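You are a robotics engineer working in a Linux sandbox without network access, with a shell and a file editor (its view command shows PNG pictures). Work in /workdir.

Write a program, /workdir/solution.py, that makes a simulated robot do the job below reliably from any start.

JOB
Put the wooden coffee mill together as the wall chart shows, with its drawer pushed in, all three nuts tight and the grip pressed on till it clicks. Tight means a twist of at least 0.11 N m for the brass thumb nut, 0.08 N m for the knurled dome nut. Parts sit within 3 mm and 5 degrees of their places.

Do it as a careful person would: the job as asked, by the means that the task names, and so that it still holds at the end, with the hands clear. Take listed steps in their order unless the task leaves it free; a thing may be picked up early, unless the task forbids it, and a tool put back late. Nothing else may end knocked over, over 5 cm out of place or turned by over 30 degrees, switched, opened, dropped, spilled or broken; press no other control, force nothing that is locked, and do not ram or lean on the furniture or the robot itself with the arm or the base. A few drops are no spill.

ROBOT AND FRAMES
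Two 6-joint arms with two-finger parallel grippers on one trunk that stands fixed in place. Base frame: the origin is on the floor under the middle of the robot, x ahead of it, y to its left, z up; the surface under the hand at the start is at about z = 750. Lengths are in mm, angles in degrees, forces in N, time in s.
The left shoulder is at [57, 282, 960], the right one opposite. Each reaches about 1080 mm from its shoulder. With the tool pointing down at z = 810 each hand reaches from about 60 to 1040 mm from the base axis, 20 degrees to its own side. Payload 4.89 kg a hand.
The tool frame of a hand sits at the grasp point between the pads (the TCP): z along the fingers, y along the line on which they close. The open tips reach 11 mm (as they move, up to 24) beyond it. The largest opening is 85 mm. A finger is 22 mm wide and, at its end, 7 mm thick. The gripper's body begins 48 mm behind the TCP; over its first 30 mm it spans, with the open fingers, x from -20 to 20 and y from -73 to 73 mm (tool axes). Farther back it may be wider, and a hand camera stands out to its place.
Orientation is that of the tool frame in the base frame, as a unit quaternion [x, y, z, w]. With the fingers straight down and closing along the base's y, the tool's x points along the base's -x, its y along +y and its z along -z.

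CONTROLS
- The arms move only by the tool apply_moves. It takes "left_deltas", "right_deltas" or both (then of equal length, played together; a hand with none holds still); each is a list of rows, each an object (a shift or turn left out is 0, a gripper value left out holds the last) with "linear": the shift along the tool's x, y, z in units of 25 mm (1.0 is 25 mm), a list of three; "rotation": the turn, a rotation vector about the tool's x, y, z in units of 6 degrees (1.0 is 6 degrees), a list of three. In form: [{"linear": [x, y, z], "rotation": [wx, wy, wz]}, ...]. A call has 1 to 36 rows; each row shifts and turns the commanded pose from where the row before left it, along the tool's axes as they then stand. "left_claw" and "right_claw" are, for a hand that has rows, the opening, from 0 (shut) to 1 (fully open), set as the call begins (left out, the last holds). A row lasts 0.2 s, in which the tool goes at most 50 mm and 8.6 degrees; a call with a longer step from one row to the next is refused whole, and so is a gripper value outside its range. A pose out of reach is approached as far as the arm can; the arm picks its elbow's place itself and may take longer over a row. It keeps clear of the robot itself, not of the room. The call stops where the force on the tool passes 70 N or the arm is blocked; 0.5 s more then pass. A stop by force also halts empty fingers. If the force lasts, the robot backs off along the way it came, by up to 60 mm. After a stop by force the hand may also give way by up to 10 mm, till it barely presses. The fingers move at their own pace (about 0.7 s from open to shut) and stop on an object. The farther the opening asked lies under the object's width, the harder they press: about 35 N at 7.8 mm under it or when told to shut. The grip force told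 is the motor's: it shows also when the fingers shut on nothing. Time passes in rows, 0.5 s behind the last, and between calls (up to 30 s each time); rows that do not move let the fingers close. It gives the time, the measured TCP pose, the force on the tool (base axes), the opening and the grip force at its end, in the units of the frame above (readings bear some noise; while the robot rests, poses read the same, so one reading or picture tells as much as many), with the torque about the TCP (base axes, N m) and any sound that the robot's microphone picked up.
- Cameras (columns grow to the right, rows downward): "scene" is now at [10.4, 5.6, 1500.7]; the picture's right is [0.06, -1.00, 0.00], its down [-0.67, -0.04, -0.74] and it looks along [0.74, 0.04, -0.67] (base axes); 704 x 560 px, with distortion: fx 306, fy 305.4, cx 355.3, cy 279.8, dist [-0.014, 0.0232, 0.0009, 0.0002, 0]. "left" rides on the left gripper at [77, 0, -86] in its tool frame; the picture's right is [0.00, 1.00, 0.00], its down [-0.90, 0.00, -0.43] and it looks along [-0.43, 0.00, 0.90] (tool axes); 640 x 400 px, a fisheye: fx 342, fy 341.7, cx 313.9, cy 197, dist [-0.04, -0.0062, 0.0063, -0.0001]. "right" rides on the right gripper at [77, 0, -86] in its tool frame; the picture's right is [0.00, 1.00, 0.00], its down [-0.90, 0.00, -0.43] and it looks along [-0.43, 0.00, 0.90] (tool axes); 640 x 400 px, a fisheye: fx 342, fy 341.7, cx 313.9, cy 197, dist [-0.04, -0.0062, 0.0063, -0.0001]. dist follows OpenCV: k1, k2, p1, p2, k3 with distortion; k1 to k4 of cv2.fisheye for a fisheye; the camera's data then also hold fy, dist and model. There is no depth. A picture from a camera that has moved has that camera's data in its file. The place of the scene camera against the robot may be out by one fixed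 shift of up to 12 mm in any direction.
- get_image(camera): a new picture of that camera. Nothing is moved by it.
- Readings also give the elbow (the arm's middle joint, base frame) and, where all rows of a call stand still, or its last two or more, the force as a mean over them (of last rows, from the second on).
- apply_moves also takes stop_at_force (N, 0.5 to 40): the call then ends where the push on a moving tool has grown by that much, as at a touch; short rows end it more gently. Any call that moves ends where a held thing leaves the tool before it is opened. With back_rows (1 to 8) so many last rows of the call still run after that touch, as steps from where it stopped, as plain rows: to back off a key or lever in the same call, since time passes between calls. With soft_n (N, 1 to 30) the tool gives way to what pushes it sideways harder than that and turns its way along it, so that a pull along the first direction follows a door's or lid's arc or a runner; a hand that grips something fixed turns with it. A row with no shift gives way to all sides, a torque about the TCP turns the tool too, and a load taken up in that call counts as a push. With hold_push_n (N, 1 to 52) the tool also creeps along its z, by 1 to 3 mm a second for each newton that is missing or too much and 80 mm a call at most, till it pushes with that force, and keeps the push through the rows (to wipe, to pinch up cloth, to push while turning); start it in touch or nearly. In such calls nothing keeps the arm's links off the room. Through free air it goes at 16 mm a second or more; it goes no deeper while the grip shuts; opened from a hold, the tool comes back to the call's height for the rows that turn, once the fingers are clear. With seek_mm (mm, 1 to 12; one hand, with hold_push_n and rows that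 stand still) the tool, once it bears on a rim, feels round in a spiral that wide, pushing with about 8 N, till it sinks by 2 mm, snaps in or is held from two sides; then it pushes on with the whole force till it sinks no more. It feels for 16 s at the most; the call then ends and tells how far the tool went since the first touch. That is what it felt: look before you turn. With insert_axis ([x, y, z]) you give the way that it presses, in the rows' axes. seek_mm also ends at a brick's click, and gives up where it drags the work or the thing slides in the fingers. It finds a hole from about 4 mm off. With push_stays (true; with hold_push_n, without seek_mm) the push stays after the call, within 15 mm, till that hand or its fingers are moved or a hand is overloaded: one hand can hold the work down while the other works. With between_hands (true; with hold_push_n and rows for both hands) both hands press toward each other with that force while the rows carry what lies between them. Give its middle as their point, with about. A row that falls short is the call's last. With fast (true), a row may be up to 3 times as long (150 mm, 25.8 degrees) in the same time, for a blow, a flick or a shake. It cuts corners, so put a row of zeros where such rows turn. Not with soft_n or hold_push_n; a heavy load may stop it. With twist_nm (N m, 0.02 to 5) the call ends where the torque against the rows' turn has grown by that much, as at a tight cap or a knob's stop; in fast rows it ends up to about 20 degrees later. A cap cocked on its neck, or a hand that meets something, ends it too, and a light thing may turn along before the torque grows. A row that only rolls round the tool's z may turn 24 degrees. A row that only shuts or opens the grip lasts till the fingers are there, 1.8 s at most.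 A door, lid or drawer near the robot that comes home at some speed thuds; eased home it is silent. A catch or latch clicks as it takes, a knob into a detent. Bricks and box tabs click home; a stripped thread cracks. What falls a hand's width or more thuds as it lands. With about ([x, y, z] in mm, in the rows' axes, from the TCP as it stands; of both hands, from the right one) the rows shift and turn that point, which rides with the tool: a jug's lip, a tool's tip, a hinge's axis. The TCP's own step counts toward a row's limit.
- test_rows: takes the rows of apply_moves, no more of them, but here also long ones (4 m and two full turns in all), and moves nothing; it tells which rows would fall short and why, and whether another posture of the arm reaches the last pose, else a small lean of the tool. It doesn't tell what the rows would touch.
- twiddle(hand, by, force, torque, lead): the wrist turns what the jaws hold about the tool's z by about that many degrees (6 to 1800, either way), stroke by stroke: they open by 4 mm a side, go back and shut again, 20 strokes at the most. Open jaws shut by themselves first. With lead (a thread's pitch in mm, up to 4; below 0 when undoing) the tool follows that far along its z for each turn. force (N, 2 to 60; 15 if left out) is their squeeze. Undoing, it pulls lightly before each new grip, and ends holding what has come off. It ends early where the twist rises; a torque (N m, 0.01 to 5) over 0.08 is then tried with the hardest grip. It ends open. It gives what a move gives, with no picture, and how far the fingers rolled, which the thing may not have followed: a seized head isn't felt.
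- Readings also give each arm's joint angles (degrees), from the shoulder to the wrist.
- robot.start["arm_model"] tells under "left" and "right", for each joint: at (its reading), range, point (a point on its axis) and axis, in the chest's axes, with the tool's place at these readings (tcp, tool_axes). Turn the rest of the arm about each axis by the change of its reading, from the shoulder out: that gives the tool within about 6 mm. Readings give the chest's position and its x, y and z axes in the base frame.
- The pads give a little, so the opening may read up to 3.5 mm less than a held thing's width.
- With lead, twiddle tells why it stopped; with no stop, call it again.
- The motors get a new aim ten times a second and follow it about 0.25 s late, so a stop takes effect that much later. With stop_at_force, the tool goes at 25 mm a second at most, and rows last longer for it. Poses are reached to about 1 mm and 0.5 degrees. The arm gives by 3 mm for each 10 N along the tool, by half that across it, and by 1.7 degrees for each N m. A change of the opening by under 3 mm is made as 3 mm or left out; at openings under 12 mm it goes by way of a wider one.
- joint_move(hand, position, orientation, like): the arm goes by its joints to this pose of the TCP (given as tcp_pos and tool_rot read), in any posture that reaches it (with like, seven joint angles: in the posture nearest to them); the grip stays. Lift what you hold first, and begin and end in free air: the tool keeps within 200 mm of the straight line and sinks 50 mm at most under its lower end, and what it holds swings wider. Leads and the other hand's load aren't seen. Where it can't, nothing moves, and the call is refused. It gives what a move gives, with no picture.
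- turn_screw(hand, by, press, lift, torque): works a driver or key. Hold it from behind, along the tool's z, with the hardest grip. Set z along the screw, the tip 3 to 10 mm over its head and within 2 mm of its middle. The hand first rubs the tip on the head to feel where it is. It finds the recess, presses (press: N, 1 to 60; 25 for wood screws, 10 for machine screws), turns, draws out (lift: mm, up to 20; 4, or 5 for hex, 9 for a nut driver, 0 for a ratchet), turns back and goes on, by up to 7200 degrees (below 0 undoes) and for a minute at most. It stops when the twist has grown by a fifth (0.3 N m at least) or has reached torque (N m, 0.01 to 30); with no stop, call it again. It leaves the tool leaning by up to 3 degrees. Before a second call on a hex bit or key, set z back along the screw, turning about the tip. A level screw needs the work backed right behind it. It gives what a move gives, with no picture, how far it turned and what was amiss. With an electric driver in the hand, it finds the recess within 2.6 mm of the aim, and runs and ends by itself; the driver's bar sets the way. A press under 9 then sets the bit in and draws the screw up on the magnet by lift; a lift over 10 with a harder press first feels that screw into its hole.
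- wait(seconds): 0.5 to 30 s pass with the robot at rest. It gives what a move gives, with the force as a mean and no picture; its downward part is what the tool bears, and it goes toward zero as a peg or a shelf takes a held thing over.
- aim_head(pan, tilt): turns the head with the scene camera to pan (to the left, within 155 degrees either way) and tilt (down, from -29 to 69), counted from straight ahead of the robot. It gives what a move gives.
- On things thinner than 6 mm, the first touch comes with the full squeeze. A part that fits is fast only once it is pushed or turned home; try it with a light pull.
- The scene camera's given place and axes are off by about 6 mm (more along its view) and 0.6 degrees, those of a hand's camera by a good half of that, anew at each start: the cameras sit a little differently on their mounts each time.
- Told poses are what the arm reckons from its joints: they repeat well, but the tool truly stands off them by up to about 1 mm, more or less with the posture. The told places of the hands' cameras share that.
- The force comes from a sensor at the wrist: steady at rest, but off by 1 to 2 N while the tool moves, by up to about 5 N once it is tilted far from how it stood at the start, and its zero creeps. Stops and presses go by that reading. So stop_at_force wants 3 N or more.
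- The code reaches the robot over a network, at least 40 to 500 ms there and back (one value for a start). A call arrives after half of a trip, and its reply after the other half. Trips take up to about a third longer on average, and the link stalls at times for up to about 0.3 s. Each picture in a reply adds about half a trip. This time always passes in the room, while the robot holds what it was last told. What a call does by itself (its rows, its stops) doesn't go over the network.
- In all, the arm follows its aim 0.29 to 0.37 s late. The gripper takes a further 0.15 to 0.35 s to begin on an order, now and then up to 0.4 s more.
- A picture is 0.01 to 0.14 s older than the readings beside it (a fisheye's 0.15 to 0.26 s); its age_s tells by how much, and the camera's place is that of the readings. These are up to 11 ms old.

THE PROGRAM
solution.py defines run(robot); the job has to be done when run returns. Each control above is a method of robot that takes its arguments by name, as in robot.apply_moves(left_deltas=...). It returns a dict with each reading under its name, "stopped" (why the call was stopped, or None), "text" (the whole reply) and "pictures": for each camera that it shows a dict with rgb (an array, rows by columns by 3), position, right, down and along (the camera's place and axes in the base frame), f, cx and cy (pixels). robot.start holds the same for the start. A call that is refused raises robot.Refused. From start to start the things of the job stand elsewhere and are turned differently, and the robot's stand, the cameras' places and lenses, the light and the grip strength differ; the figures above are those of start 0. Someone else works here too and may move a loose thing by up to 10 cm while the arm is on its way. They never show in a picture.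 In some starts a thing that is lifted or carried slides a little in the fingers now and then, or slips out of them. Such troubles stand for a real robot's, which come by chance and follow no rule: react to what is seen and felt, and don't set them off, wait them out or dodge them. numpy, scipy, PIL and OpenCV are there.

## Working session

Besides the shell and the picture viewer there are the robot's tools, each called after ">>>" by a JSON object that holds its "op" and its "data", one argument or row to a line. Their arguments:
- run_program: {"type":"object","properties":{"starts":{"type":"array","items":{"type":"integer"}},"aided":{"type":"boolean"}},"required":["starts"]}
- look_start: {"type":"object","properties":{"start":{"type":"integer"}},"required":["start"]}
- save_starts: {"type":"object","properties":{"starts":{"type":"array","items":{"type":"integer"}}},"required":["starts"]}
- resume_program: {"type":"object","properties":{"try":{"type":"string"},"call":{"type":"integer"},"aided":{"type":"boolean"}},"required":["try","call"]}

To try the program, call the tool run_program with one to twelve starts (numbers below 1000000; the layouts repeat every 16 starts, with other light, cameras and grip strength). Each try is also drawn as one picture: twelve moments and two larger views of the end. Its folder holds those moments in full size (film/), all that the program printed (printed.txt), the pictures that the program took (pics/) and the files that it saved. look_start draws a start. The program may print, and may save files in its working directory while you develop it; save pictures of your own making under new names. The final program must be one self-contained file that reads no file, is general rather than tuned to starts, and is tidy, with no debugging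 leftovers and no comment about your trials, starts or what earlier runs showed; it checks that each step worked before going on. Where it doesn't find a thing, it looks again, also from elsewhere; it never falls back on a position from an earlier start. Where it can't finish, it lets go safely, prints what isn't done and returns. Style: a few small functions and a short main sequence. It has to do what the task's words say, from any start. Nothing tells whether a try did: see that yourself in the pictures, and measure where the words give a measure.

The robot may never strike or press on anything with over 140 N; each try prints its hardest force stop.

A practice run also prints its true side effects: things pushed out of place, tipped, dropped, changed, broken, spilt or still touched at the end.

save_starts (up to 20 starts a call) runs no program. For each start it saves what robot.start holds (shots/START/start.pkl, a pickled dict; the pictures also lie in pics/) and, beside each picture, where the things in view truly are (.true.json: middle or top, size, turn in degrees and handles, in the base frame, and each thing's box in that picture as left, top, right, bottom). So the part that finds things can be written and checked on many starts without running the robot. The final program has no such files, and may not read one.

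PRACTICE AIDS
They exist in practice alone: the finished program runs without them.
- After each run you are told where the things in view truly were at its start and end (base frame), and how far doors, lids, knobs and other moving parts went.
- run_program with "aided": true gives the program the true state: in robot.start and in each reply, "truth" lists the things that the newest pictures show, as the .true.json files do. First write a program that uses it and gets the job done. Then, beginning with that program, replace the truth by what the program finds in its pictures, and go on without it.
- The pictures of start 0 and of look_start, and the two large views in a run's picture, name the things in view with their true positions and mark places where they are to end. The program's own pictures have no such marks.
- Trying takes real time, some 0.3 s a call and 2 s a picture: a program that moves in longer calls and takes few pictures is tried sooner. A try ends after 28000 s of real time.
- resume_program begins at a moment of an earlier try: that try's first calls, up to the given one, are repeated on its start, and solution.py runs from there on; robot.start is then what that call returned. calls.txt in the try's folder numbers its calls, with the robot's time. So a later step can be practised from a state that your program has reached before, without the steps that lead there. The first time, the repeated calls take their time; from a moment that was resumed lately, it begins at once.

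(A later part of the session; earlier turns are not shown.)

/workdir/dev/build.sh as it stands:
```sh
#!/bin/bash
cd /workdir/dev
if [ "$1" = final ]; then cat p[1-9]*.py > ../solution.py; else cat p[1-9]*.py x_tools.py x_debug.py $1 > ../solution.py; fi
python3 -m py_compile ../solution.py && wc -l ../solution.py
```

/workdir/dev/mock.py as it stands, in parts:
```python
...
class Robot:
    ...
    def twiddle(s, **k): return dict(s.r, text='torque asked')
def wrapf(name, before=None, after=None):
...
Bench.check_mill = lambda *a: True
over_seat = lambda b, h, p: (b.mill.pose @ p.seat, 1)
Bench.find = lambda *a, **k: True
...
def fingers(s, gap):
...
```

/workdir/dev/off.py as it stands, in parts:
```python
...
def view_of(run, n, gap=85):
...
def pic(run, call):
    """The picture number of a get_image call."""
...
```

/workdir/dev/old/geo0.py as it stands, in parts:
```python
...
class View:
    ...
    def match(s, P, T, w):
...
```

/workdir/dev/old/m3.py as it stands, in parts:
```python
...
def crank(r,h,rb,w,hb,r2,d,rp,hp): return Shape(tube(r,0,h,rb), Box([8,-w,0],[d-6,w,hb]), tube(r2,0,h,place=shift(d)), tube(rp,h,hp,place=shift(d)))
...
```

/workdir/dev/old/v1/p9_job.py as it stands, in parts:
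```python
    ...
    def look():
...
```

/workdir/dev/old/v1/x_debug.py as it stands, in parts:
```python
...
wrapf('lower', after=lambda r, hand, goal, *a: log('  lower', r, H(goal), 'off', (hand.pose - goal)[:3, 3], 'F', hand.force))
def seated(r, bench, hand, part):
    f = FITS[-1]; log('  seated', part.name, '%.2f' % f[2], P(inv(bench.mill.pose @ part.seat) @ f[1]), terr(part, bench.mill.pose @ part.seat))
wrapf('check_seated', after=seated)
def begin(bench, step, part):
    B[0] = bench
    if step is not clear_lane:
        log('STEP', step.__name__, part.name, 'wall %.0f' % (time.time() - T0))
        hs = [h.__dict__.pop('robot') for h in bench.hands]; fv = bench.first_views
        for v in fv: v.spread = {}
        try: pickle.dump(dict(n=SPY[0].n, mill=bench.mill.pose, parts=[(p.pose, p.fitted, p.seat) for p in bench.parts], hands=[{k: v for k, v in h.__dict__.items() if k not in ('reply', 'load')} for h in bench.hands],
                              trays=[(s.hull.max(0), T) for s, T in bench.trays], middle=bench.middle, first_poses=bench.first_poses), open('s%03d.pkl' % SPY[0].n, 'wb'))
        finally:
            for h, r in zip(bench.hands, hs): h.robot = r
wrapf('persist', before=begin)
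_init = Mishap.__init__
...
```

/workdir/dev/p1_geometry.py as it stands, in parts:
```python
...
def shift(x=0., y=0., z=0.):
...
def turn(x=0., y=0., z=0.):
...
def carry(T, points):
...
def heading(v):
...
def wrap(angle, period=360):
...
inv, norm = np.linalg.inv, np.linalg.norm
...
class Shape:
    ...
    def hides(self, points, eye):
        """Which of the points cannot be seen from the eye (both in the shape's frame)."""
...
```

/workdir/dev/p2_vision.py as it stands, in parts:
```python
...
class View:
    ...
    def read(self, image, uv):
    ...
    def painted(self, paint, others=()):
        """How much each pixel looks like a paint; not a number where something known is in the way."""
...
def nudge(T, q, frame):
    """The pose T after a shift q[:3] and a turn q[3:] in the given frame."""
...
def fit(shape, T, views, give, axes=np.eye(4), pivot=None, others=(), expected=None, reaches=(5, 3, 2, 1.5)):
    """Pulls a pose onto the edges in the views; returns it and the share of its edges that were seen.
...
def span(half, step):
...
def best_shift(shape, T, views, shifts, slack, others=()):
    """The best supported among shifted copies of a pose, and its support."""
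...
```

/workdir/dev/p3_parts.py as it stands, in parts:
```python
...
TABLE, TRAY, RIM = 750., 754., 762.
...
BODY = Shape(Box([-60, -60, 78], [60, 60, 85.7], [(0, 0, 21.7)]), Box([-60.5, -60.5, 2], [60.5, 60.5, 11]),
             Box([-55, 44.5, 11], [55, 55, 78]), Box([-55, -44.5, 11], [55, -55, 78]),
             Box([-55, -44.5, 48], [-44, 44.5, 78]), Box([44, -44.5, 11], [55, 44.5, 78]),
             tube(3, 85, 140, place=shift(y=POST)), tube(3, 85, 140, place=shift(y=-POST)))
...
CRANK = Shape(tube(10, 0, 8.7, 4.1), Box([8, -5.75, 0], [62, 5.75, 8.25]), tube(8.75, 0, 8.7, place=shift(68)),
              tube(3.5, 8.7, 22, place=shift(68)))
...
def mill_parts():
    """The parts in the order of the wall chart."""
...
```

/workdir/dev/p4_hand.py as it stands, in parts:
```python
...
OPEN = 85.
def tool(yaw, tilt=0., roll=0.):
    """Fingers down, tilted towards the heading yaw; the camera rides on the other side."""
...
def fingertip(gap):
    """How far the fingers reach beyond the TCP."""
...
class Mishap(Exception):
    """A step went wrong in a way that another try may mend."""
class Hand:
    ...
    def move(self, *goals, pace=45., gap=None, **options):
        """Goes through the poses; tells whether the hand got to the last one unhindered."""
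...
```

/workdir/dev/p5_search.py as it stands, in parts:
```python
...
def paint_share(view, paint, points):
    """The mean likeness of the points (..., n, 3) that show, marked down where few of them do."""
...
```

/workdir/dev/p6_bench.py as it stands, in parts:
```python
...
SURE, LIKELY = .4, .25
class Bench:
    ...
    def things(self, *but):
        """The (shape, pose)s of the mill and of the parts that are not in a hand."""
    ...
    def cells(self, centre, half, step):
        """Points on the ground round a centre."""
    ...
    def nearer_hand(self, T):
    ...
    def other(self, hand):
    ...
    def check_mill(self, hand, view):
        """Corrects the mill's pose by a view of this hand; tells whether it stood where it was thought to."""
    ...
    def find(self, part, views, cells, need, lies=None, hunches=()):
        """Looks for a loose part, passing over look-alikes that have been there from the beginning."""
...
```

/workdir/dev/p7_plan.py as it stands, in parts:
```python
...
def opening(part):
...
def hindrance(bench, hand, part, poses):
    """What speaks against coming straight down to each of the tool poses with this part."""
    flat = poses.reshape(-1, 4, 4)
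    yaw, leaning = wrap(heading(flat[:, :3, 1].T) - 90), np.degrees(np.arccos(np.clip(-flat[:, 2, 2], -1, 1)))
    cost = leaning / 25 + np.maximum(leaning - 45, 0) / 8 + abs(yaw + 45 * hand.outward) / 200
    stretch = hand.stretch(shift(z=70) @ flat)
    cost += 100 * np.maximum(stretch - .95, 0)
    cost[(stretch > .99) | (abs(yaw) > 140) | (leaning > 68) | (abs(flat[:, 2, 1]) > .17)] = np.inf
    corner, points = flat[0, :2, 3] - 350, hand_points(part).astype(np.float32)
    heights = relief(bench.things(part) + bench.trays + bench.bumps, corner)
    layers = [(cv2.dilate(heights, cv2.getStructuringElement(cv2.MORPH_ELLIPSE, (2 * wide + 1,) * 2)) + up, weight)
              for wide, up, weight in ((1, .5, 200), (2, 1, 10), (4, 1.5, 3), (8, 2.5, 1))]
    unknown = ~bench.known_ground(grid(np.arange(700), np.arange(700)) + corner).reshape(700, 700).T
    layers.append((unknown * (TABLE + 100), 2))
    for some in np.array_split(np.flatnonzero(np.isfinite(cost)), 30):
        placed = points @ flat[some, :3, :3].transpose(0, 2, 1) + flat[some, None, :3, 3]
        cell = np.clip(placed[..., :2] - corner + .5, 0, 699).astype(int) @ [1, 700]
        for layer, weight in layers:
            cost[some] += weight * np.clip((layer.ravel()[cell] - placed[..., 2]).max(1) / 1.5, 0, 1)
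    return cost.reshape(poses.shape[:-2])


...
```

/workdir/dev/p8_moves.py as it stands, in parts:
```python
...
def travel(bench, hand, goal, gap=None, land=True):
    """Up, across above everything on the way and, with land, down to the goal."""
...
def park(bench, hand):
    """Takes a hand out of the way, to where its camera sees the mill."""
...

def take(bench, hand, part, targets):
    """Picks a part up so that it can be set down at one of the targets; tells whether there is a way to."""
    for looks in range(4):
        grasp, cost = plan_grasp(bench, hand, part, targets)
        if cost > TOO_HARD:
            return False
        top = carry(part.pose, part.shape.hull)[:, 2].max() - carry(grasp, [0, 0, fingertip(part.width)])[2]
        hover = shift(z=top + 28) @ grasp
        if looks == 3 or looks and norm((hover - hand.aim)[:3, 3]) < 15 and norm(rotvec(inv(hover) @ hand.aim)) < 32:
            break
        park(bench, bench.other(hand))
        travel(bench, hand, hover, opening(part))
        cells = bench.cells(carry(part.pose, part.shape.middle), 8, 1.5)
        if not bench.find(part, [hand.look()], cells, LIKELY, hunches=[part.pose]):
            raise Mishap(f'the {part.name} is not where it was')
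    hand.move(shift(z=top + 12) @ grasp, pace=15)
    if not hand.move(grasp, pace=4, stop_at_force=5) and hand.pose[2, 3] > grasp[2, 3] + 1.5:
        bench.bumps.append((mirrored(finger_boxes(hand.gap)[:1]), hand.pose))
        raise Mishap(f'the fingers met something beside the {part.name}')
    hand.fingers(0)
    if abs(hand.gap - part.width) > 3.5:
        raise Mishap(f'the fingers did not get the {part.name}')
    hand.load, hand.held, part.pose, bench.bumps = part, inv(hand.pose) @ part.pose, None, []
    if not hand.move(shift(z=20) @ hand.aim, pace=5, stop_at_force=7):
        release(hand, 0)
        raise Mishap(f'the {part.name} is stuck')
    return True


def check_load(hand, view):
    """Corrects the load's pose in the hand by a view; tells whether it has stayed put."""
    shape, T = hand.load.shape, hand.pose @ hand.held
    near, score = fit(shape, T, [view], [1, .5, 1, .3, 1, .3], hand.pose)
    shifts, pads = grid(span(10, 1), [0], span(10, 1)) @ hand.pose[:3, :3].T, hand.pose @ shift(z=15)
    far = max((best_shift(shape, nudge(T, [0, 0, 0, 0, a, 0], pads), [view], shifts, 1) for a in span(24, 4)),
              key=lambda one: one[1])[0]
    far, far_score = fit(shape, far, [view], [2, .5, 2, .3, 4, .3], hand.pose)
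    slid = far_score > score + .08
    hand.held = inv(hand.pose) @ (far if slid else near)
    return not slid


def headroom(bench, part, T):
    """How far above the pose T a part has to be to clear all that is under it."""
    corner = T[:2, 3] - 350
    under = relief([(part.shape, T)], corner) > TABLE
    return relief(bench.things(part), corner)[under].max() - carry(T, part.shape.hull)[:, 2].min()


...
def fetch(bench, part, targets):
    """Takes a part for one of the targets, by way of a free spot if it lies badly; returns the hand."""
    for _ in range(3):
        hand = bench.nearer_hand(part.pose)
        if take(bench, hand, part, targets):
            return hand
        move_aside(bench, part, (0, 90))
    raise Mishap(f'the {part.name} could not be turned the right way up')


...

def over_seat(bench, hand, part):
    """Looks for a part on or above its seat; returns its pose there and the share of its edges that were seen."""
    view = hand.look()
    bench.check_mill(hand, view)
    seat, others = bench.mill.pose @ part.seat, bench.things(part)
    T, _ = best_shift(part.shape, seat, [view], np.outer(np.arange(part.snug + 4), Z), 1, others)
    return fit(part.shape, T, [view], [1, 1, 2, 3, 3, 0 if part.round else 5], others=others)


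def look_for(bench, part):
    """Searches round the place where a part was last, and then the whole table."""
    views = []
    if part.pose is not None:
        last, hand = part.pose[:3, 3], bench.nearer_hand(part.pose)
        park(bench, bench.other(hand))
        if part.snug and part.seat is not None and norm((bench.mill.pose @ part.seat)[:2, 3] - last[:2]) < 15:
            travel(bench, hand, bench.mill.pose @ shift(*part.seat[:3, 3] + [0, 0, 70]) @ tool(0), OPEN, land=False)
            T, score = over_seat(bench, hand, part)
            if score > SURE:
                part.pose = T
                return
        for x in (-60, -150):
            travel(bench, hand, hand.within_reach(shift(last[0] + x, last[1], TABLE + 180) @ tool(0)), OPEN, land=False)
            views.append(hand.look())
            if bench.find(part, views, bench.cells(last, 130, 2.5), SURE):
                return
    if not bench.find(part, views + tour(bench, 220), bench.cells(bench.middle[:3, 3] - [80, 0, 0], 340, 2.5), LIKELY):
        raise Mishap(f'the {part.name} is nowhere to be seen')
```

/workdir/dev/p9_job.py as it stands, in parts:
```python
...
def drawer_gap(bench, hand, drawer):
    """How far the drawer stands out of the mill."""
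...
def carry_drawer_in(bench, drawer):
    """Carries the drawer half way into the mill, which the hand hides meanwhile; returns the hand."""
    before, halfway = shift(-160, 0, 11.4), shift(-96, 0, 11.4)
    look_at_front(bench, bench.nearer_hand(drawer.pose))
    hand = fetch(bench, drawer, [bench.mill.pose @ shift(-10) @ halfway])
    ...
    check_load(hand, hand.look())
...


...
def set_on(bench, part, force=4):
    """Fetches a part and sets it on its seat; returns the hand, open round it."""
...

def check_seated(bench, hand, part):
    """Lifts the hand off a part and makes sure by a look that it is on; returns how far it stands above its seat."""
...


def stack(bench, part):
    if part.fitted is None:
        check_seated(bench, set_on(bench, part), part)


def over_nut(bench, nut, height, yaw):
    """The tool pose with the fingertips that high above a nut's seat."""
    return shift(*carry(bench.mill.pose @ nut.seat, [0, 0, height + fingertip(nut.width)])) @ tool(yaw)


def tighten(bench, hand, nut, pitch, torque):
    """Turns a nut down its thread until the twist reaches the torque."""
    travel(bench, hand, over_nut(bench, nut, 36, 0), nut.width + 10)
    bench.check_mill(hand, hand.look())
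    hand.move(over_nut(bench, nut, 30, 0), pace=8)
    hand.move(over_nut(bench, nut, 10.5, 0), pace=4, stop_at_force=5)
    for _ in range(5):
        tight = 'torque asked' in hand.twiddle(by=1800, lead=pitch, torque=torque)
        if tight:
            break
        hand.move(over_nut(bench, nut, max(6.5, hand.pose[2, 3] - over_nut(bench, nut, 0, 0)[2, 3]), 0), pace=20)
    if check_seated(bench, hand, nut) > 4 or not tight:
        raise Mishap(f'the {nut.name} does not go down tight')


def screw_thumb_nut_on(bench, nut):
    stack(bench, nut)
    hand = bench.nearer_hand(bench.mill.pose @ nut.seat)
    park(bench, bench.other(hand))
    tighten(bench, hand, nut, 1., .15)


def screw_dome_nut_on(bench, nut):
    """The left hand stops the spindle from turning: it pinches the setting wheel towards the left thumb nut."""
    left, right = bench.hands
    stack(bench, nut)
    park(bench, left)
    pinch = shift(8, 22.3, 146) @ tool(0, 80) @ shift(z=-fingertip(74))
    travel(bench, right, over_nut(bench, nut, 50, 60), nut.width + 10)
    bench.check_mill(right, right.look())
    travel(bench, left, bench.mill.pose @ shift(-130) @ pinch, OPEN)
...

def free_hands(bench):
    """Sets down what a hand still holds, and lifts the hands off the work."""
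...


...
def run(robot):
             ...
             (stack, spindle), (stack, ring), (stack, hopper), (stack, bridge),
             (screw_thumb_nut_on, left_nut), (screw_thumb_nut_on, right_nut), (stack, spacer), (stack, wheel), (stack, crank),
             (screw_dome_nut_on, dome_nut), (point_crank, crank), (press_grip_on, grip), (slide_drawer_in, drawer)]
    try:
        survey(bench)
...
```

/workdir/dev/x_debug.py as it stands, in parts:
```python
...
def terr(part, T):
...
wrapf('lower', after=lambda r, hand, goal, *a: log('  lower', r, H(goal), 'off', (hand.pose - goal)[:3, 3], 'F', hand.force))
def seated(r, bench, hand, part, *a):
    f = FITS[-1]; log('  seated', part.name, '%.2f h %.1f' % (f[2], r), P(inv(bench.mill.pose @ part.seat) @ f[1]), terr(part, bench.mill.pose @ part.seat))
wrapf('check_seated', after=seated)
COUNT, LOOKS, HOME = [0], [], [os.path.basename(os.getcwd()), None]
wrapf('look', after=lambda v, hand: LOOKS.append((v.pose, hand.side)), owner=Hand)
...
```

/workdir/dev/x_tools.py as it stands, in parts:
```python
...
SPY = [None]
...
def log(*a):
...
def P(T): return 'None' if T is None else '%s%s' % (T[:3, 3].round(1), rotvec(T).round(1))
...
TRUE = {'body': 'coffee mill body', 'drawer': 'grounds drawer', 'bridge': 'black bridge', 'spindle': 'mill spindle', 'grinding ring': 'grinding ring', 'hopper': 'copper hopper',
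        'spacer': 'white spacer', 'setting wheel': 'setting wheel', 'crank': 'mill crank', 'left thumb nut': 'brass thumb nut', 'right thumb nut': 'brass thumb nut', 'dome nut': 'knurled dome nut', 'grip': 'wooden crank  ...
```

```bash
cd /workdir/runs; sed -n '/STEP slide_drawer_in/,/STEP stack spindle/p' 020_start38/log.txt | head -24 | cut -c1-170; echo; tail -32 020_start38/log.txt | cut -c1-190; echo; grep -E "plan" 020_start44/log.txt | grep left | cut -c1-120
```

```text
#54 t116 STEP slide_drawer_in drawer wall 271
#59 t124   mill True 0.75 moved [ 1.2 -0.1] [687.  -75.7 750. ][0.  0.  0.1] ERR [1.  0.3 1. ] (true z750.0 yaw -90.0 tilt 0)
#59 t124   plan drawer left 3.0 [806.  92. 798.] y0 t15 tips [ 26.8 -40.   20.7]
#63 t129   find drawer True need 0.25 [0.51, 0.45, 0.0] [786.1 130.9 754. ][ 0.   0.  -0.1] ERR [-0.1 -0.1  0.2] (true z754.0 yaw -90.0 tilt 0)
#63 t129   plan drawer left 3.0 [807.  91. 798.] y-0 t15 tips [ 26.8 -40.   20.7]
#71 t143   load drawer True [0.66, 0.65] shift [-0.   0.7  0.9] turn [ 0.2 -0.4  0.2] gap 4.8 ERR [ 0.4  0.5 -0.7] (true z760.0 yaw -90.0 tilt 1)
#73 t146     apply_moves {'stop_at_force': 3.5} [ 554.6 -116.3  806.2] F [-0.9 -0.2 -1.7] | stopped in row 5 (left hand): touch
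#75 t149     apply_moves {'stop_at_force': 3.5} [ 555.3 -115.7  805.2] F [ 0.  -0.5 -2.1] | stopped in row 6 (left hand): touch
#83 t164   mill True 0.82 moved [ 0.9 -0.6] [687.9 -76.3 750. ][0.  0.  0.5] ERR [ 0.9 -0.3  1. ] (true z750.0 yaw -89.0 tilt 0)
#86 t172     apply_moves {'stop_at_force': 4} [585.1 -78.2 797.9] F [-0.9 -1.2 -2.8] | stopped in row 19 (left hand): touch
#91 t177   mill True 0.69 moved [3.  0.2] [690.9 -76.1 750. ][0. 0. 0.] ERR [ 1.9 -0.1  1. ] (true z750.0 yaw -89.0 tilt 0)
#94 t183     apply_moves {'stop_at_force': 4} [586.1 -76.5 797.8] F [-1.  -0.3 -3.7] | stopped in row 7 (left hand): touch
#99 t188   mill True 0.77 moved [-1.   0.3] [689.9 -75.8 750. ][0.  0.  0.4] ERR [0.9 0.2 1. ] (true z750.0 yaw -89.0 tilt 0)
#102 t194     apply_moves {'stop_at_force': 4} [586.5 -76.9 796.8] F [-0.7 -0.1 -3.2] | stopped in row 6 (left hand): touch
#103 t196 MISHAP the drawer does not go home | last fit 0.66
#107 t199   mill True 0.76 moved [ 1.3 -0.5] [691.2 -76.3 750. ][0.  0.  0.6] ERR [ 1.2 -0.3  1. ] (true z750.0 yaw -89.0 tilt 0)
#107 t199 STEP stack spindle wall 388
#449 t1181 STEP slide_drawer_in drawer wall 2459
#454 t1187   mill True 0.69 moved [-1.7 -0.1] [693.4 -76.5 750. ][0.  0.  0.1] ERR [1.4 0.5 1. ] (true z750.0 yaw -90.0 tilt 0)
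#458 t1195 END wall 2469

#386 t1067   seated dome nut 0.44 h 0.3 [0.1 0.2 0.2][-0.1  0.4  0. ] ERR [-2.5 -2.7 -0. ] (true z914.0 yaw -145.0 tilt 2)
#388 t1072 STEP point_crank crank wall 2288
#394 t1081   mill True 0.56 moved [2.  0.5] [691.5 -76.2 750. ][ 0.   0.  -0.2] ERR [-0.5  0.8  1. ] (true z750.0 yaw -90.0 tilt 0)
#402 t1098   mill True 0.54 moved [ 0.2 -0.6] [691.7 -76.8 750. ][ 0.   0.  -0.3] ERR [-0.3  0.2  1. ] (true z750.0 yaw -90.0 tilt 0)
#402 t1098 STEP press_grip_on grip wall 2330
#402 t1098   plan grip right inf [ 723. -258.  790.] y118 t-1 tips [ 0.8  0.  22.1]
#402 t1098   plan grip right inf [ 723. -258.  790.] y118 t-1 tips [ 0.8  0.  22.1]
#402 t1098   plan grip right 3.3 [ 723. -258.  788.] y118 t-1 tips [ 3.2  0.  22.1]
#405 t1104   find grip True need 0.25 [0.73, 0.6, 0.49, 0.38] [ 734.5 -279.4  767.4][-88.7  54.4  88.6] ERR [0.1 0.4 0.3] (true z754.0 yaw 117.0 tilt 91)
#405 t1104   plan grip right 2.9 [ 725. -260.  788.] y117 t-0 tips [ 3.2  0.  22. ]
#413 t1116   load grip True [0.73, 0.75] shift [0.1 0.  0.7] turn [-0.  0. -0.] gap 26.4 ERR [ 0.5  0.7 -0.3] (true z763.0 yaw -114.0 tilt 90)
#414 t1119     apply_moves {'stop_at_force': 4} [ 607.9 -303.3  785.1] F [ 0.  -0.4  0.5] | stopped in row 6 (right hand): touch
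#416 t1121   plan grip right 8.2 [ 615. -298.  780.] y40 t-30 tips [ 3.8 -0.  19.8]
#420 t1125   find grip True need 0.25 [0.67, 0.58, 0.42, 0.34] [ 591.2 -317.5  763. ][-31.6  87.5  30.8] ERR [-0.1  0.  -0.4] (true z750.0 yaw 40.0 tilt 91)
#420 t1125   plan grip right 10.2 [ 611. -301.  779.] y40 t-31 tips [ 3.9  0.  12.9]
#427 t1138   load grip True [0.74, 0.75] shift [0.2 0.  0.1] turn [-0.  -0.4  0. ] gap 26.8 ERR [ 0.1  0.9 -0.7] (true z968.0 yaw 166.0 tilt 1)
#428 t1138   find_mill True [0.4, 0.39, 0.32] [691.9 -77.3 750. ][ 0.   0.  -0.5] ERR [-0.1 -0.3  1. ] (true z750.0 yaw -90.0 tilt 0)
#428 t1138   mill True 0.00 moved [0. 0.] [691.9 -77.3 750. ][ 0.   0.  -0.5] ERR [-0.1 -0.3  1. ] (true z750.0 yaw -90.0 tilt 0)
#430 t1145   load grip True [0.76, 0.76] shift [-0.   0.   0.1] turn [-0.  -0.3  0. ] gap 26.8 ERR [ 0.1  0.9 -0.7] (true z935.0 yaw 166.0 tilt 1)
#430 t1145   mill True 0.85 moved [1.7 1. ] [693.5 -76.3 750. ][0.  0.  0.1] ERR [1.5 0.7 1. ] (true z750.0 yaw -90.0 tilt 0)
#432 t1147   load grip True [0.75, 0.75] shift [-0.  -0.1  0. ] turn [-0.  -0.1  0. ] gap 26.8 ERR [ 0.4  0.6 -0.7] (true z932.0 yaw 166.0 tilt 1)
#432 t1147   mill True 0.77 moved [ 1.5 -0.1] [695.1 -76.4 750. ][0.  0.  0.1] ERR [3.1 0.6 1. ] (true z750.0 yaw -90.0 tilt 0)
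#434 t1151     apply_moves {'stop_at_force': 12} [ 680.5 -141.6  948.3] F [ 0.4 -0.6  3.4] | stopped in row 10 (right hand): touch
#436 t1155     apply_moves {'stop_at_force': 12} [ 682.1 -141.8  948.3] F [ 0.5 -0.9  3. ] | stopped in row 9 (right hand): touch
#438 t1158     apply_moves {'stop_at_force': 12} [ 680.5 -140.1  948.2] F [ 0.4 -0.8  3.2] | stopped in row 9 (right hand): touch
#440 t1162     apply_moves {'stop_at_force': 12} [ 679.9 -141.2  948.4] F [ 0.7 -0.9  3. ] | stopped in row 9 (right hand): touch
#442 t1167   lower True [ 681. -142.  936.] y-13 t58 off [-1.2 -0.2 -1. ] F [ 0.5 -1.4  3.6]
#446 t1175     apply_moves {'stop_at_force': 5} [ 697.5 -146.2  967.6] F [ 0.  -0.9  1.5] | stopped in row 9 (right hand): touch
#447 t1178     apply_moves {'hold_push_n': 15} [ 698.7 -146.3  964.8] F [ 0.5 -2.1 15.8] | heard: snap
#449 t1181 STEP slide_drawer_in drawer wall 2459
#454 t1187   mill True 0.69 moved [-1.7 -0.1] [693.4 -76.5 750. ][0.  0.  0.1] ERR [1.4 0.5 1. ] (true z750.0 yaw -90.0 tilt 0)
#458 t1195 END wall 2469

#56 t122   plan drawer left 3.0 [857. 240. 798.] y-0 t15 tips [ 26.8 -40.   20.7]
#60 t129   plan drawer left 3.0 [856. 240. 798.] y-0 t15 tips [ 26.8 -40.   20.7]
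#148 t291   plan bridge left 7.1 [845. 186. 788.] y-1 t0 tips [ 0.  -0.   3.2]
#153 t299   plan bridge left 6.0 [845. 186. 787.] y-0 t0 tips [ 0. -0.  2.]
#169 t326   plan left thumb nut left 3.6 [776. 256. 783.] y0 t0 tips [0.  0.  5.1]
#172 t332   plan left thumb nut left 4.0 [780. 256. 783.] y0 t0 tips [6.  0.  5.1]
#208 t538   plan right thumb nut left 5.3 [775. 308. 783.] y0 t0 tips [0.  0.  5.1]
#212 t544   plan right thumb nut left 7.0 [780. 308. 783.] y0 t0 tips [6.  0.  5.1]
```

```bash
cd /workdir/runs; python3 - <<'EOF'
import cv2, numpy as np
ims = [cv2.imread(f) for f in ('020_start40/o300_mill.jpg', '020_start35/o351_mill.jpg')]
cv2.imwrite('/tmp/a.png', np.hstack([i[100:800, 280:1000] for i in ims]))
EOF
```

```text
(no output)
```

View /tmp/a.png

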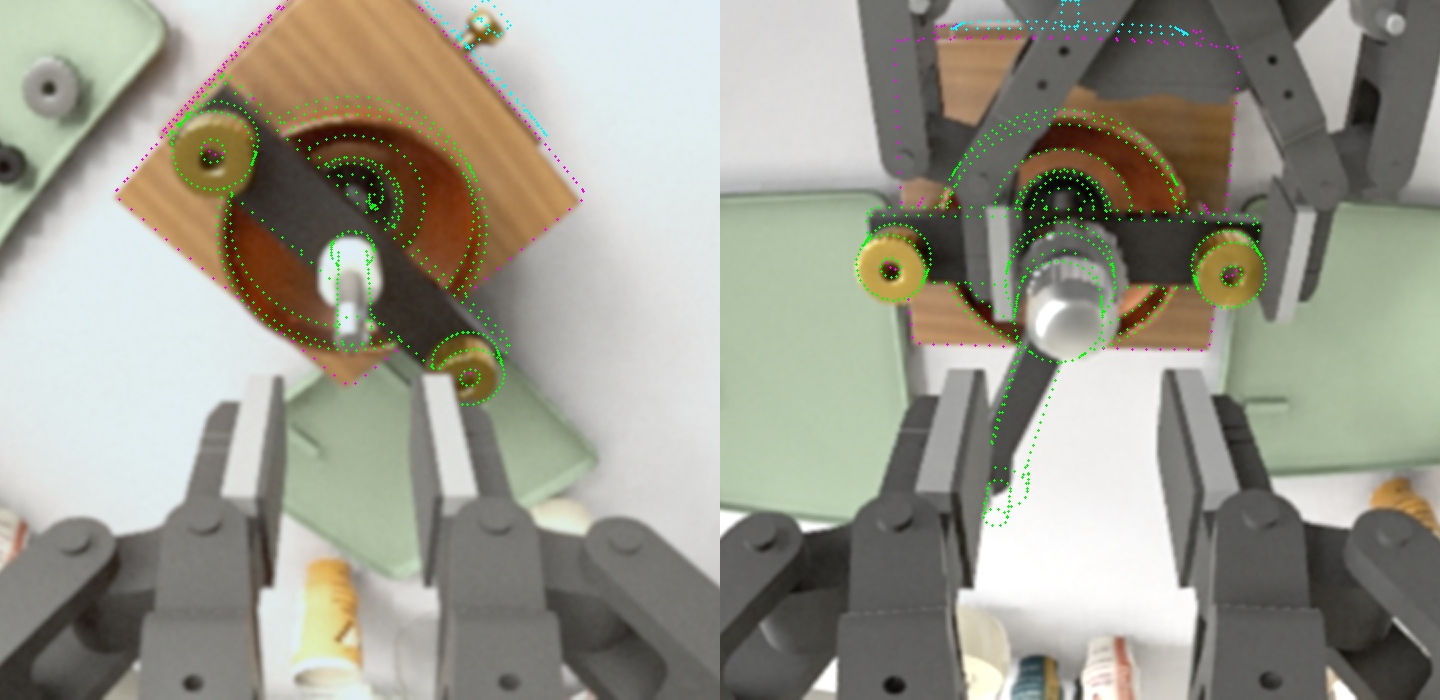

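```bash
cd /tmp; cat > t1.py <<'EOF'
exec(open('/workdir/dev/off.py').read())
def parse(s):
    m = re.findall(r'\[([^\]]*)\]', s); return [np.array(x.split(), float) for x in m]
for run in ('020_start44', '020_start40', '020_start35', '020_start38'):
    L = open('/workdir/runs/%s/log.txt' % run).read().split('\n'); parts = mill_parts(); names = [p.name for p in parts]; done = set()
    for i, l in enumerate(L):
        m = re.match(r'#(\d+) t\d+\s+seated (.*?) \d', l) or re.match(r'#(\d+) t\d+ MISHAP the (spacer) is not on', l)
        if not m or m[2] in done: continue
        done.add(m[2]); n, k = int(m[1]), names.index(m[2]); v = parse(L[i - 1]); mill = shift(*v[1]) @ turn(*v[2]); view = view_of(run, pic(run, n), opening(parts[k]))
        out = []
        for j in (k, k + 1):
            part = parts[j]
            if part.seat is None: continue
            others = [(BODY, mill)] + [(p.shape, mill @ p.seat) for p in parts[:j]]; seat = mill @ part.seat
            T, _ = best_shift(part.shape, seat, [view], np.outer(np.arange(part.snug + 4), Z), 1, others)
            T, sc = fit(part.shape, T, [view], [1, 1, 2, 3, 3, 0 if part.round else 5], others=others)
            core = carry(T, part.shape.core); vis = np.ones(len(core), bool)
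            for s, P_ in others: vis &= ~s.hides(carry(inv(P_), core), carry(inv(P_), view.eye))
            ps = paint_share(view, view.painted(part.paint), core[vis]) if vis.any() else -1
            out.append('%-16s %.2f paint %.2f z %.1f' % (part.name, sc, ps, (T - seat)[2, 3]))
        print(run[-2:], ' | absent: '.join(out))
EOF
python3 t1.py; python3 - <<'EOF'
import json
for s in range(16):
    T = {}
    for c in ('scene', 'left', 'right'):
        for t in json.load(open(f'/workdir/shots/{s}/pics/000_{c}.true.json'))['things']: T[(t['name'], tuple(t['centre']))] = t
    tr = [t for t in T.values() if 'mill tray' in t['name']]
    b = [t for t in T.values() if 'body' in t['name']][0]['centre']
    out = []
    for t in T.values():
        dx, dy = t['centre'][0] - b[0], t['centre'][1] - b[1]
        if 290 < abs(dy) < 470 and -260 < dx < 200 and t['foot_top_z'][1] > 790 and 'mill' not in t['name']: out.append('%s(%d,%d h%d)' % (t['name'][-12:], dx, dy, t['foot_top_z'][1] - 750))
    print(s, ' '.join(out))
EOF
```

```text
44 spindle          0.61 paint 0.69 z -0.6 | absent: grinding ring    0.39 paint 0.10 z 15.0
44 grinding ring    0.71 paint 0.91 z -0.2 | absent: hopper           0.30 paint 0.34 z 3.5
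44 hopper           0.79 paint 0.51 z 0.5 | absent: bridge           0.52 paint 0.10 z 0.5
44 bridge           0.76 paint 0.91 z 0.5 | absent: left thumb nut   0.31 paint 0.00 z -0.3
44 left thumb nut   0.75 paint 0.76 z 5.2 | absent: right thumb nut  0.00 paint 0.00 z 0.0
44 right thumb nut  0.82 paint 0.75 z 6.0 | absent: spacer           0.39 paint 0.02 z 2.5
44 spacer           0.58 paint 0.59 z 1.6 | absent: setting wheel    0.33 paint 0.34 z 0.4
44 setting wheel    0.84 paint 0.97 z 0.7 | absent: crank            0.41 paint 0.00 z 21.0
44 crank            0.52 paint 0.67 z -1.3 | absent: dome nut         0.54 paint 0.66 z -0.1
44 dome nut         0.58 paint 0.88 z 6.2
40 spindle          0.63 paint 0.66 z -0.8 | absent: grinding ring    0.37 paint 0.12 z 15.6
40 grinding ring    0.75 paint 0.91 z -3.4 | absent: hopper           0.29 paint 0.43 z 8.6
40 hopper           0.61 paint 0.49 z -2.0 | absent: bridge           0.41 paint 0.12 z -1.3
40 bridge           0.83 paint 0.61 z -0.3 | absent: left thumb nut   0.36 paint 0.00 z -0.2
40 left thumb nut   0.83 paint 0.74 z 5.4 | absent: right thumb nut  0.00 paint 0.00 z 0.0
40 right thumb nut  0.77 paint 0.75 z 7.2 | absent: spacer           0.34 paint 0.00 z 0.0
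40 spacer           0.72 paint 0.49 z 5.0 | absent: setting wheel    0.27 paint 0.33 z -0.1
35 spindle          0.66 paint 0.64 z -0.8 | absent: grinding ring    0.40 paint 0.08 z 13.6
35 grinding ring    0.78 paint 0.91 z -1.7 | absent: hopper           0.32 paint 0.35 z 10.8
35 hopper           0.65 paint 0.50 z -1.8 | absent: bridge           0.44 paint 0.19 z 0.3
35 bridge           0.70 paint 0.87 z -1.5 | absent: left thumb nut   0.43 paint 0.00 z 0.8
35 left thumb nut   0.73 paint 0.84 z 6.4 | absent: right thumb nut  0.00 paint 0.00 z 0.0
35 right thumb nut  0.79 paint 0.74 z 7.8 | absent: spacer           0.36 paint 0.03 z 12.7
35 spacer           0.77 paint 0.94 z -1.6 | absent: setting wheel    0.33 paint 0.25 z 2.1
35 setting wheel    0.45 paint 0.88 z 1.6 | absent: crank            0.32 paint 0.00 z 4.8
35 crank            0.54 paint 0.78 z -1.6 | absent: dome nut         0.48 paint 0.70 z -0.1
35 dome nut         0.49 paint 0.93 z 6.1
38 spindle          0.64 paint 0.60 z -0.2 | absent: grinding ring    0.37 paint 0.11 z 9.1
38 grinding ring    0.77 paint 0.87 z -2.9 | absent: hopper           0.26 paint 0.32 z 8.2
38 hopper           0.63 paint 0.45 z -2.0 | absent: bridge           0.53 paint 0.18 z -0.1
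38 bridge           0.81 paint 0.76 z -0.2 | absent: left thumb nut   0.46 paint 0.00 z 0.1
38 left thumb nut   0.80 paint 0.78 z 7.0 | absent: right thumb nut  0.00 paint 0.00 z 0.0
38 right thumb nut  0.77 paint 0.77 z 4.6 | absent: spacer           0.41 paint 0.08 z 4.6
38 spacer           0.77 paint 0.96 z 1.2 | absent: setting wheel    0.31 paint 0.27 z 2.1
38 setting wheel    0.34 paint 0.86 z 2.6 | absent: crank            0.29 paint 0.00 z 7.9
38 crank            0.54 paint 0.65 z -0.9 | absent: dome nut         0.34 paint 0.66 z 1.2
38 dome nut         0.60 paint 0.98 z 7.6
0 mug(-20,325 h95) e cream ball(23,-340 h41)
1 
2 mug(-20,325 h95)
3 e cream ball(23,-340 h41) e cream ball(41,-309 h41)
4 e cream ball(23,-340 h41) e cream ball(41,-309 h41)
5 e cream ball(23,-340 h41) e cream ball(41,-309 h41)
6 e cream ball(23,-340 h41) e cream ball(41,-308 h41)
7 mug(-17,325 h95)
8 mug(-34,329 h95)
9 e cream ball(23,-340 h41) e cream ball(41,-308 h41)
10 mug(-20,325 h95)
11 mug(-20,325 h95)
12 mug(-25,320 h95) e cream ball(18,-345 h41)
13 e cream ball(23,-340 h41) mug(-20,325 h95)
14 mug(-20,332 h95)
15 mug(-22,317 h95) tall glass(-2,422 h150)
```

```bash
cd /workdir/dev; python3 - <<'EOF'
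def sub(f, a, b):
    s = open(f).read(); assert s.count(a) == 1, (f, a, s.count(a)); open(f, 'w').write(s.replace(a, b))
def between(f, a, b, new):
    s = open(f).read(); i = s.index(a); j = s.index(b, i) if b else len(s); open(f, 'w').write(s[:i] + new + s[j:])
sub('p7_plan.py', "layers.append((unknown * (TABLE + 100), 2))", "layers.append((cv2.erode(unknown.astype(np.uint8), np.ones((21, 21))) * (TABLE + 100), 8))")
between('p8_moves.py', 'def check_load(', 'def headroom(', '''def check_load(hand, view):
    """Corrects the load's pose in the hand by a view; tells whether it has stayed put, rather than sagged or swung."""
    shape, T, give = hand.load.shape, hand.pose @ hand.held, [1, .5, 1, .3, 1, .3]
    near, score = fit(shape, T, [view], give, hand.pose)
    sags, pads = np.outer(np.arange(-10, 4), Z), hand.pose @ shift(z=15)
    far = max((best_shift(shape, nudge(T, [0, 0, 0, 0, a, 0], pads), [view], sags, 1) for a in span(24, 4)),
              key=lambda one: one[1])[0]
    far, far_score = fit(shape, far, [view], give, hand.pose)
    slid = far_score > score + .08
    hand.held = inv(hand.pose) @ (far if slid else near)
    return not slid


''')
between('p8_moves.py', 'def over_seat(', 'def look_for(', '')
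sub('p8_moves.py', 'def take(bench', '''def on_seat(bench, hand, part):
    """Tells whether a part shows on or over its seat, and counts it as fitted if it is down."""
    view, shape = hand.look(), part.shape
    bench.check_mill(hand, view)
    seat, others = bench.mill.pose @ part.seat, bench.things(part)
    T, _ = best_shift(shape, seat, [view], np.outer(np.arange(part.snug + 4), Z), 1, others)
    part.pose, score = fit(shape, T, [view], [1, 1, 2, 3, 3, 0 if part.round else 5], others=others)
    core = carry(part.pose, shape.core)
    hidden = np.any([other.hides(carry(inv(T), core), carry(inv(T), view.eye)) for other, T in others], 0)
    there = not hidden.all() and score * paint_share(view, view.painted(part.paint), core[~hidden]) > .17
    height = (carry(part.pose, shape.hull) - carry(seat, shape.hull))[:, 2].max()
    part.fitted = part.seat if there and height < max(part.proud + 6, .7 * part.snug) else None
    return there


def take(bench''')
sub('p8_moves.py', '''        cells = bench.cells(carry(part.pose, part.shape.middle), 8, 1.5)
        if not bench.find(part, [hand.look()], cells, LIKELY, hunches=[part.pose]):
''', '''        cells, on_mill = bench.cells(carry(part.pose, part.shape.middle), 8, 1.5), part.pose[2, 3] > TABLE + 48
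        if not (on_seat(bench, hand, part) if on_mill else bench.find(part, [hand.look()], cells, LIKELY, hunches=[part.pose])):
''')
sub('p8_moves.py', "    hand.load, hand.held, part.pose, bench.bumps = part, inv(hand.pose) @ part.pose, None, []\n",
    "    hand.load, hand.held = part, inv(hand.pose) @ part.pose\n    part.pose, part.fitted, bench.bumps = None, None, []\n")
sub('p8_moves.py', '''            T, score = over_seat(bench, hand, part)
            if score > SURE:
                part.pose = T
                return
''', '''            if on_seat(bench, hand, part):
                return
''')
sub('p9_job.py', "shift(-160, 0, 11.4), shift(-96, 0, 11.4)", "shift(-160, 0, 12), shift(-96, 0, 12)")
sub('p9_job.py', '''    for _ in range(3):
        gap = drawer_gap(bench, hand, drawer)
        if gap < 1.8:
''', '''    for allowed in (1.8, 3, 3):
        gap = drawer_gap(bench, hand, drawer)
        if gap < allowed:
''')
between('p9_job.py', 'def check_seated(', 'def free_hands(', '''def stack(bench, part):
    """Sets a part on, lifts the hand off and makes sure by a look that the part is down."""
    if part.fitted is None:
        hand = set_on(bench, part)
        rise = headroom(bench, part, bench.mill.pose @ part.seat) + part.shape.hull[:, 2].max() + 12
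        hand.move(shift(z=rise) @ hand.aim, pace=15)
        if not on_seat(bench, hand, part) or part.fitted is None:
            raise Mishap(f'the {part.name} is not on its seat')


def over(bench, part, height, gap, yaw=0.):
    """The tool pose with the fingertips, that far apart, that high above a part's seat."""
    return shift(*carry(bench.mill.pose @ part.seat, [0, 0, height + fingertip(gap)])) @ tool(yaw)


def touch_top(bench, hand, part, yaw=0.):
    """Sets the shut fingertips on a part; returns how far it stands above its seat."""
    top = over(bench, part, part.shape.hull[:, 2].max(), 0, yaw)
    travel(bench, hand, shift(z=22) @ top, 0)
    hand.move(shift(z=-7) @ top, pace=2, stop_at_force=4)
    return hand.pose[2, 3] - top[2, 3]


def turn_nut(bench, hand, nut, pitch, torque, rounds):
    """Turns a nut down its thread, by 1000 degrees a round; tells whether the twist has reached the torque."""
    travel(bench, hand, over(bench, nut, 36, nut.width), nut.width + 10)
    bench.check_mill(hand, hand.look())
    hand.move(over(bench, nut, 30, nut.width), pace=8)
    for _ in range(rounds):
        hand.move(over(bench, nut, 7.5, nut.width), pace=4, stop_at_force=5)
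        if 'torque asked' in hand.twiddle(by=1000, lead=pitch, torque=torque):
            return True
    return False


def check_nut(bench, hand, nut, tight):
    height = touch_top(bench, hand, nut)
    hand.move(shift(z=25) @ hand.aim, pace=10)
    if height < -4.5:
        nut.pose, nut.fitted = bench.mill.pose @ shift(z=20), None
        raise Mishap(f'the {nut.name} has come off')
    if height > 3 or not tight:
        raise Mishap(f'the {nut.name} does not go down tight')


def start_thumb_nut(bench, nut):
    """Runs a nut down to just above the bridge, which would tip if one end were tightened alone."""
    stack(bench, nut)
    turn_nut(bench, free_hand_at(bench, nut), nut, 1., .15, 2)


def tighten_thumb_nut(bench, nut):
    stack(bench, nut)
    hand = free_hand_at(bench, nut)
    check_nut(bench, hand, nut, turn_nut(bench, hand, nut, 1., .15, 4))


def free_hand_at(bench, part):
    """The hand on the side of a part's seat, with the other one out of its way."""
    hand = bench.nearer_hand(bench.mill.pose @ part.seat)
    park(bench, bench.other(hand))
    return hand


def screw_dome_nut_on(bench, nut):
    """The left hand stops the spindle from turning: it pinches the setting wheel towards the left thumb nut."""
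    left, right = bench.hands
    pinch = shift(8, 22.3, 146) @ tool(0, 80) @ shift(z=-fingertip(74))
    stack(bench, nut)
    park(bench, left)
    travel(bench, right, over(bench, nut, 50, nut.width, 60), nut.width + 10)
    bench.check_mill(right, right.look())
    travel(bench, left, bench.mill.pose @ shift(-130) @ pinch, OPEN)
    left.move(bench.mill.pose @ shift(-35) @ pinch, pace=20)
    try:
        left.move(bench.mill.pose @ pinch, pace=5, stop_at_force=5)
        left.fingers(0)
        if abs(left.gap - 72) > 5:
            raise Mishap('the setting wheel could not be held')
        tight = turn_nut(bench, right, nut, 1.25, .14, 5)
    finally:
        left.fingers(OPEN)
        left.move(bench.mill.pose @ shift(-130) @ pinch, pace=15)
    check_nut(bench, right, nut, tight)


def point_crank(bench, crank):
    """Turns the spindle by the dome nut until the crank points to the right, as on the chart."""
    hand, nut, grip = bench.right, *bench.parts[-2:]
    park(bench, bench.left)
    for _ in range(5):
        travel(bench, hand, bench.mill.pose @ shift(10, -40, 260) @ tool(90), OPEN)
        view = hand.look()
        bench.check_mill(hand, view)
        hub, others = bench.mill.pose @ shift(z=crank.seat[2, 3]), bench.things(crank)
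        T = max((best_shift(CRANK, hub @ turn(z=a), [view], np.zeros((1, 3)), 2, others) for a in range(-180, 180, 2)),
                key=lambda one: one[1])[0]
        T, _ = fit(CRANK, T, [view], [.5, .5, 1, 2, 2, 4], pivot=np.zeros(3), others=others)
        crank.fitted = inv(bench.mill.pose) @ T
        grip.seat, off = crank.fitted @ shift(68, 0, 8.7), wrap(-90 - heading(crank.fitted[:3, 0]))
        if abs(off) < 2:
            return
        hand.move(over(bench, nut, 40, nut.width, 20 - off / 2), gap=nut.width + 10)
        hand.move(over(bench, nut, 4, nut.width, 20 - off / 2), pace=5, stop_at_force=5)
        hand.fingers(0)
        hand.move(over(bench, nut, 4, nut.width, 20 + off / 2), pace=4)
        hand.fingers(nut.width + 10)
    raise Mishap('the crank does not point to the right')


def press_grip_on(bench, grip):
    """Sets the grip on the crank's pin and presses on its top, harder and harder, till it snaps in."""
    if grip.fitted is None:
        bench.left.heard = bench.right.heard = ''
        set_on(bench, grip, 12)
    hand = free_hand_at(bench, grip)
    touch_top(bench, hand, grip, 45)
    for push in (15, 22, 30, 40, 52, None):
        snapped = 'snap' in bench.left.heard + bench.right.heard
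        if push and not snapped:
            hand.move(*[hand.aim] * 10, hold_push_n=push)
    hand.move(shift(z=25) @ hand.aim, pace=10)
    if not snapped:
        raise Mishap('the grip does not click')
    grip.fitted = grip.seat


''')
sub('p9_job.py', '''             (screw_thumb_nut_on, left_nut), (screw_thumb_nut_on, right_nut), (stack, spacer), (stack, wheel), (stack, crank),
             (screw_dome_nut_on, dome_nut), (point_crank, crank), (press_grip_on, grip), (slide_drawer_in, drawer)]
''', '''             (start_thumb_nut, left_nut), (start_thumb_nut, right_nut),
             (tighten_thumb_nut, right_nut), (tighten_thumb_nut, left_nut),
             (stack, spacer), (stack, wheel), (stack, crank), (screw_dome_nut_on, dome_nut),
             (point_crank, crank), (press_grip_on, grip), (point_crank, crank), (slide_drawer_in, drawer)]
''')
between('x_debug.py', 'def seated(', 'COUNT, LOOKS', '''def seated(r, bench, hand, part):
    f = FITS[-1]; log('  seated', part.name, r, part.fitted is not None, '%.2f' % f[2], P(inv(bench.mill.pose @ part.seat) @ f[1]), terr(part, bench.mill.pose @ part.seat))
wrapf('on_seat', after=seated)
wrapf('touch_top', after=lambda r, bench, hand, part, *a: log('  touch', part.name, '%.1f' % r))
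wrapf('drawer_gap', after=lambda r, bench, hand, part: log('  gap %.1f' % r, '%.2f' % FITS[-1][2], terr(part, bench.mill.pose @ part.seat)))
STRAYS = {}
def strays(v, hand):
    for t in SPY[0].truth:
        if t['name'] not in TRUE.values():
            key = min([k for k in STRAYS if k[0] == t['name'] and norm(np.subtract(STRAYS[k], t['centre'])) < 20] or [(t['name'], len(STRAYS))], key=lambda k: norm(np.subtract(STRAYS.get(k, t['centre']), t['centre'])))
            if key in STRAYS and 1.5 < norm(np.subtract(STRAYS[key], t['centre'])) and 'ball' not in t['name']: log('  STRAY', t['name'], STRAYS[key], '->', t['centre'])
            STRAYS[key] = t['centre']
wrapf('look', after=strays, owner=Hand)
''')
sub('mock.py', "over_seat = lambda b, h, p: (b.mill.pose @ p.seat, 1)", "on_seat = lambda b, h, p: setattr(p, 'fitted', p.seat) or True\ncheck_nut = lambda *a: None")
EOF
./build.sh; cd /tmp; (python3 /workdir/dev/mock.py 0 1 2 3 4 5 6 7 > m1.txt 2>&1 &) ; python3 /workdir/dev/mock.py 8 9 10 11 12 13 14 15 > m2.txt 2>&1; sleep 10; cat m1.txt m2.txt | grep -v -E "grinding ring .*cost 9|sim |aside" | cut -c1-150
```

```text
1400 ../solution.py
START 0 mill [790. 120.] -> [681.9 120.2]
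   grinding ring    right cost 15.8 [ 893. -117.  788.] y45 t25 tips [-0.2  0.2 15.8] rel [ 109. -231.]
   grip             right cost 24.2 [ 726. -129.  790.] y118 t31 tips [-2.3 -0.  16.5] rel [ -78. -223.]
The coffee mill is put together.
START 1 mill [840. -30.] -> [731.4 -30.6]
   grinding ring    right cost 15.8 [ 943. -267.  788.] y45 t25 tips [-0.2  0.2 15.8] rel [ 109. -231.]
   spacer           right cost 16.8 [ 774. -266.  780.] y0 t0 tips [1.3 5.8 1.6] rel [ -72. -236.]
The coffee mill is put together.
START 2 mill [790.  70.] -> [682.4  69.8]
   grinding ring    right cost 15.8 [ 893. -167.  788.] y45 t25 tips [-0.2  0.2 15.8] rel [ 109. -231.]
   spacer           right cost 11.6 [ 773. -163.  782.] y45 t-25 tips [-0.   0.2  6.4] rel [ -24. -240.]
   dome nut         right cost 10.4 [729. -55. 784.] y-15 t-25 tips [-0.5  0.5  7.7] rel [ -72. -122.]
The coffee mill is put together.
START 3 mill [790.  70.] -> [681.   69.6]
   grinding ring    right cost 15.8 [ 893. -167.  788.] y45 t25 tips [-0.2  0.2 15.8] rel [ 109. -231.]
   grip             right cost 9.8 [ 611. -160.  783.] y40 t-30 tips [ 0.8 -0.  14.7] rel [-200. -247.]
The coffee mill is put together.
START 4 mill [790. -30.] -> [682.6 -29.6]
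   grinding ring    right cost 15.8 [ 893. -267.  788.] y45 t25 tips [-0.2  0.2 15.8] rel [ 109. -231.]
The coffee mill is put together.
START 5 mill [790. -30.] -> [679.8 -30.7]
   grinding ring    right cost 15.8 [ 893. -267.  788.] y45 t25 tips [-0.2  0.2 15.8] rel [ 109. -231.]
The coffee mill is put together.
START 6 mill [790. -80.] -> [681.4 -75.2]
   grinding ring    right cost 15.8 [ 895. -309.  788.] y45 t25 tips [-0.2  0.2 15.8] rel [ 111. -223.]
   grip             right cost inf [ 724. -259.  790.] y116 t-1 tips [ 0.8 -0.  22. ] rel [ -56. -199.]
   grip             right cost 9.3 [ 619. -296.  776.] y40 t-45 tips [ 4.  -0.  18.1] rel [-198. -239.]
The coffee mill is put together.
START 7 mill [787. -30.] -> [681.8 -29.8]
   grinding ring    right cost 15.8 [ 905. -267.  788.] y45 t25 tips [-0.2  0.2 15.8] rel [ 124. -231.]
   setting wheel    right cost 22.1 [ 722. -158.  780.] y0 t45 tips [ 3.9 -0.6  8.9] rel [ -52. -128.]
   grip             right cost 21.3 [ 749. -227.  783.] y119 t46 tips [ 0.6 -0.  21.5] rel [ -57. -164.]
The coffee mill is put together.
START 8 mill [854.  16.] -> [731.   19.6]
   grinding ring    right cost 15.8 [ 943. -217.  788.] y45 t25 tips [-0.2  0.2 15.8] rel [  95. -227.]
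   grip             right cost inf [ 775. -186.  790.] y108 t-1 tips [ 0.8  0.  22.1] rel [ -72. -224.]
The coffee mill is put together.
START 9 mill [740. 120.] -> [621.6 119.1]
   grinding ring    right cost 15.8 [ 843. -117.  788.] y45 t25 tips [-0.2  0.2 15.8] rel [ 109. -231.]
The coffee mill is put together.
START 10 mill [740. 120.] -> [631.  120.3]
   grinding ring    right cost 15.8 [ 843. -117.  788.] y45 t25 tips [-0.2  0.2 15.8] rel [ 109. -231.]
   grip             right cost inf [626. -96. 786.] y82 t-1 tips [ 0.8  0.  16.1] rel [-116. -232.]
The coffee mill is put together.
START 11 mill [690.  20.] -> [575.5  16.4]
   grinding ring    right cost 15.8 [ 793. -217.  788.] y45 t25 tips [-0.2  0.2 15.8] rel [ 109. -231.]
   spacer           right cost 10.0 [ 630. -221.  780.] y90 t0 tips [-0.   0.   1.6] rel [ -60. -241.]
The coffee mill is put together.
START 12 mill [845.  75.] -> [730.4  68.9]
   grinding ring    right cost 15.8 [ 943. -167.  788.] y45 t25 tips [-0.2  0.2 15.8] rel [ 104. -236.]
   spacer           right cost 18.4 [ 767. -185.  787.] y90 t0 tips [ 0.  -0.   8.8] rel [ -78. -260.]
The coffee mill is put together.
START 13 mill [790.  70.] -> [680.8  70. ]
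   grinding ring    right cost 15.8 [ 893. -167.  788.] y45 t25 tips [-0.2  0.2 15.8] rel [ 109. -231.]
   spacer           right cost 18.4 [715. -39. 787.] y90 t0 tips [-0.  -0.   8.8] rel [ -75. -109.]
The coffee mill is put together.
START 14 mill [790. -37.] -> [682.  -30.9]
   grinding ring    right cost 15.8 [ 893. -267.  788.] y45 t25 tips [-0.2  0.2 15.8] rel [ 109. -224.]
The coffee mill is put together.
START 15 mill [842. -72.] -> [721.5 -81. ]
   grinding ring    right cost 15.8 [ 943. -317.  788.] y45 t25 tips [-0.2  0.2 15.8] rel [ 107. -239.]
   grip             right cost 13.2 [ 795. -314.  782.] y41 t-46 tips [ 1.4 -0.  20.6] rel [ -75. -267.]
The coffee mill is put together.
```

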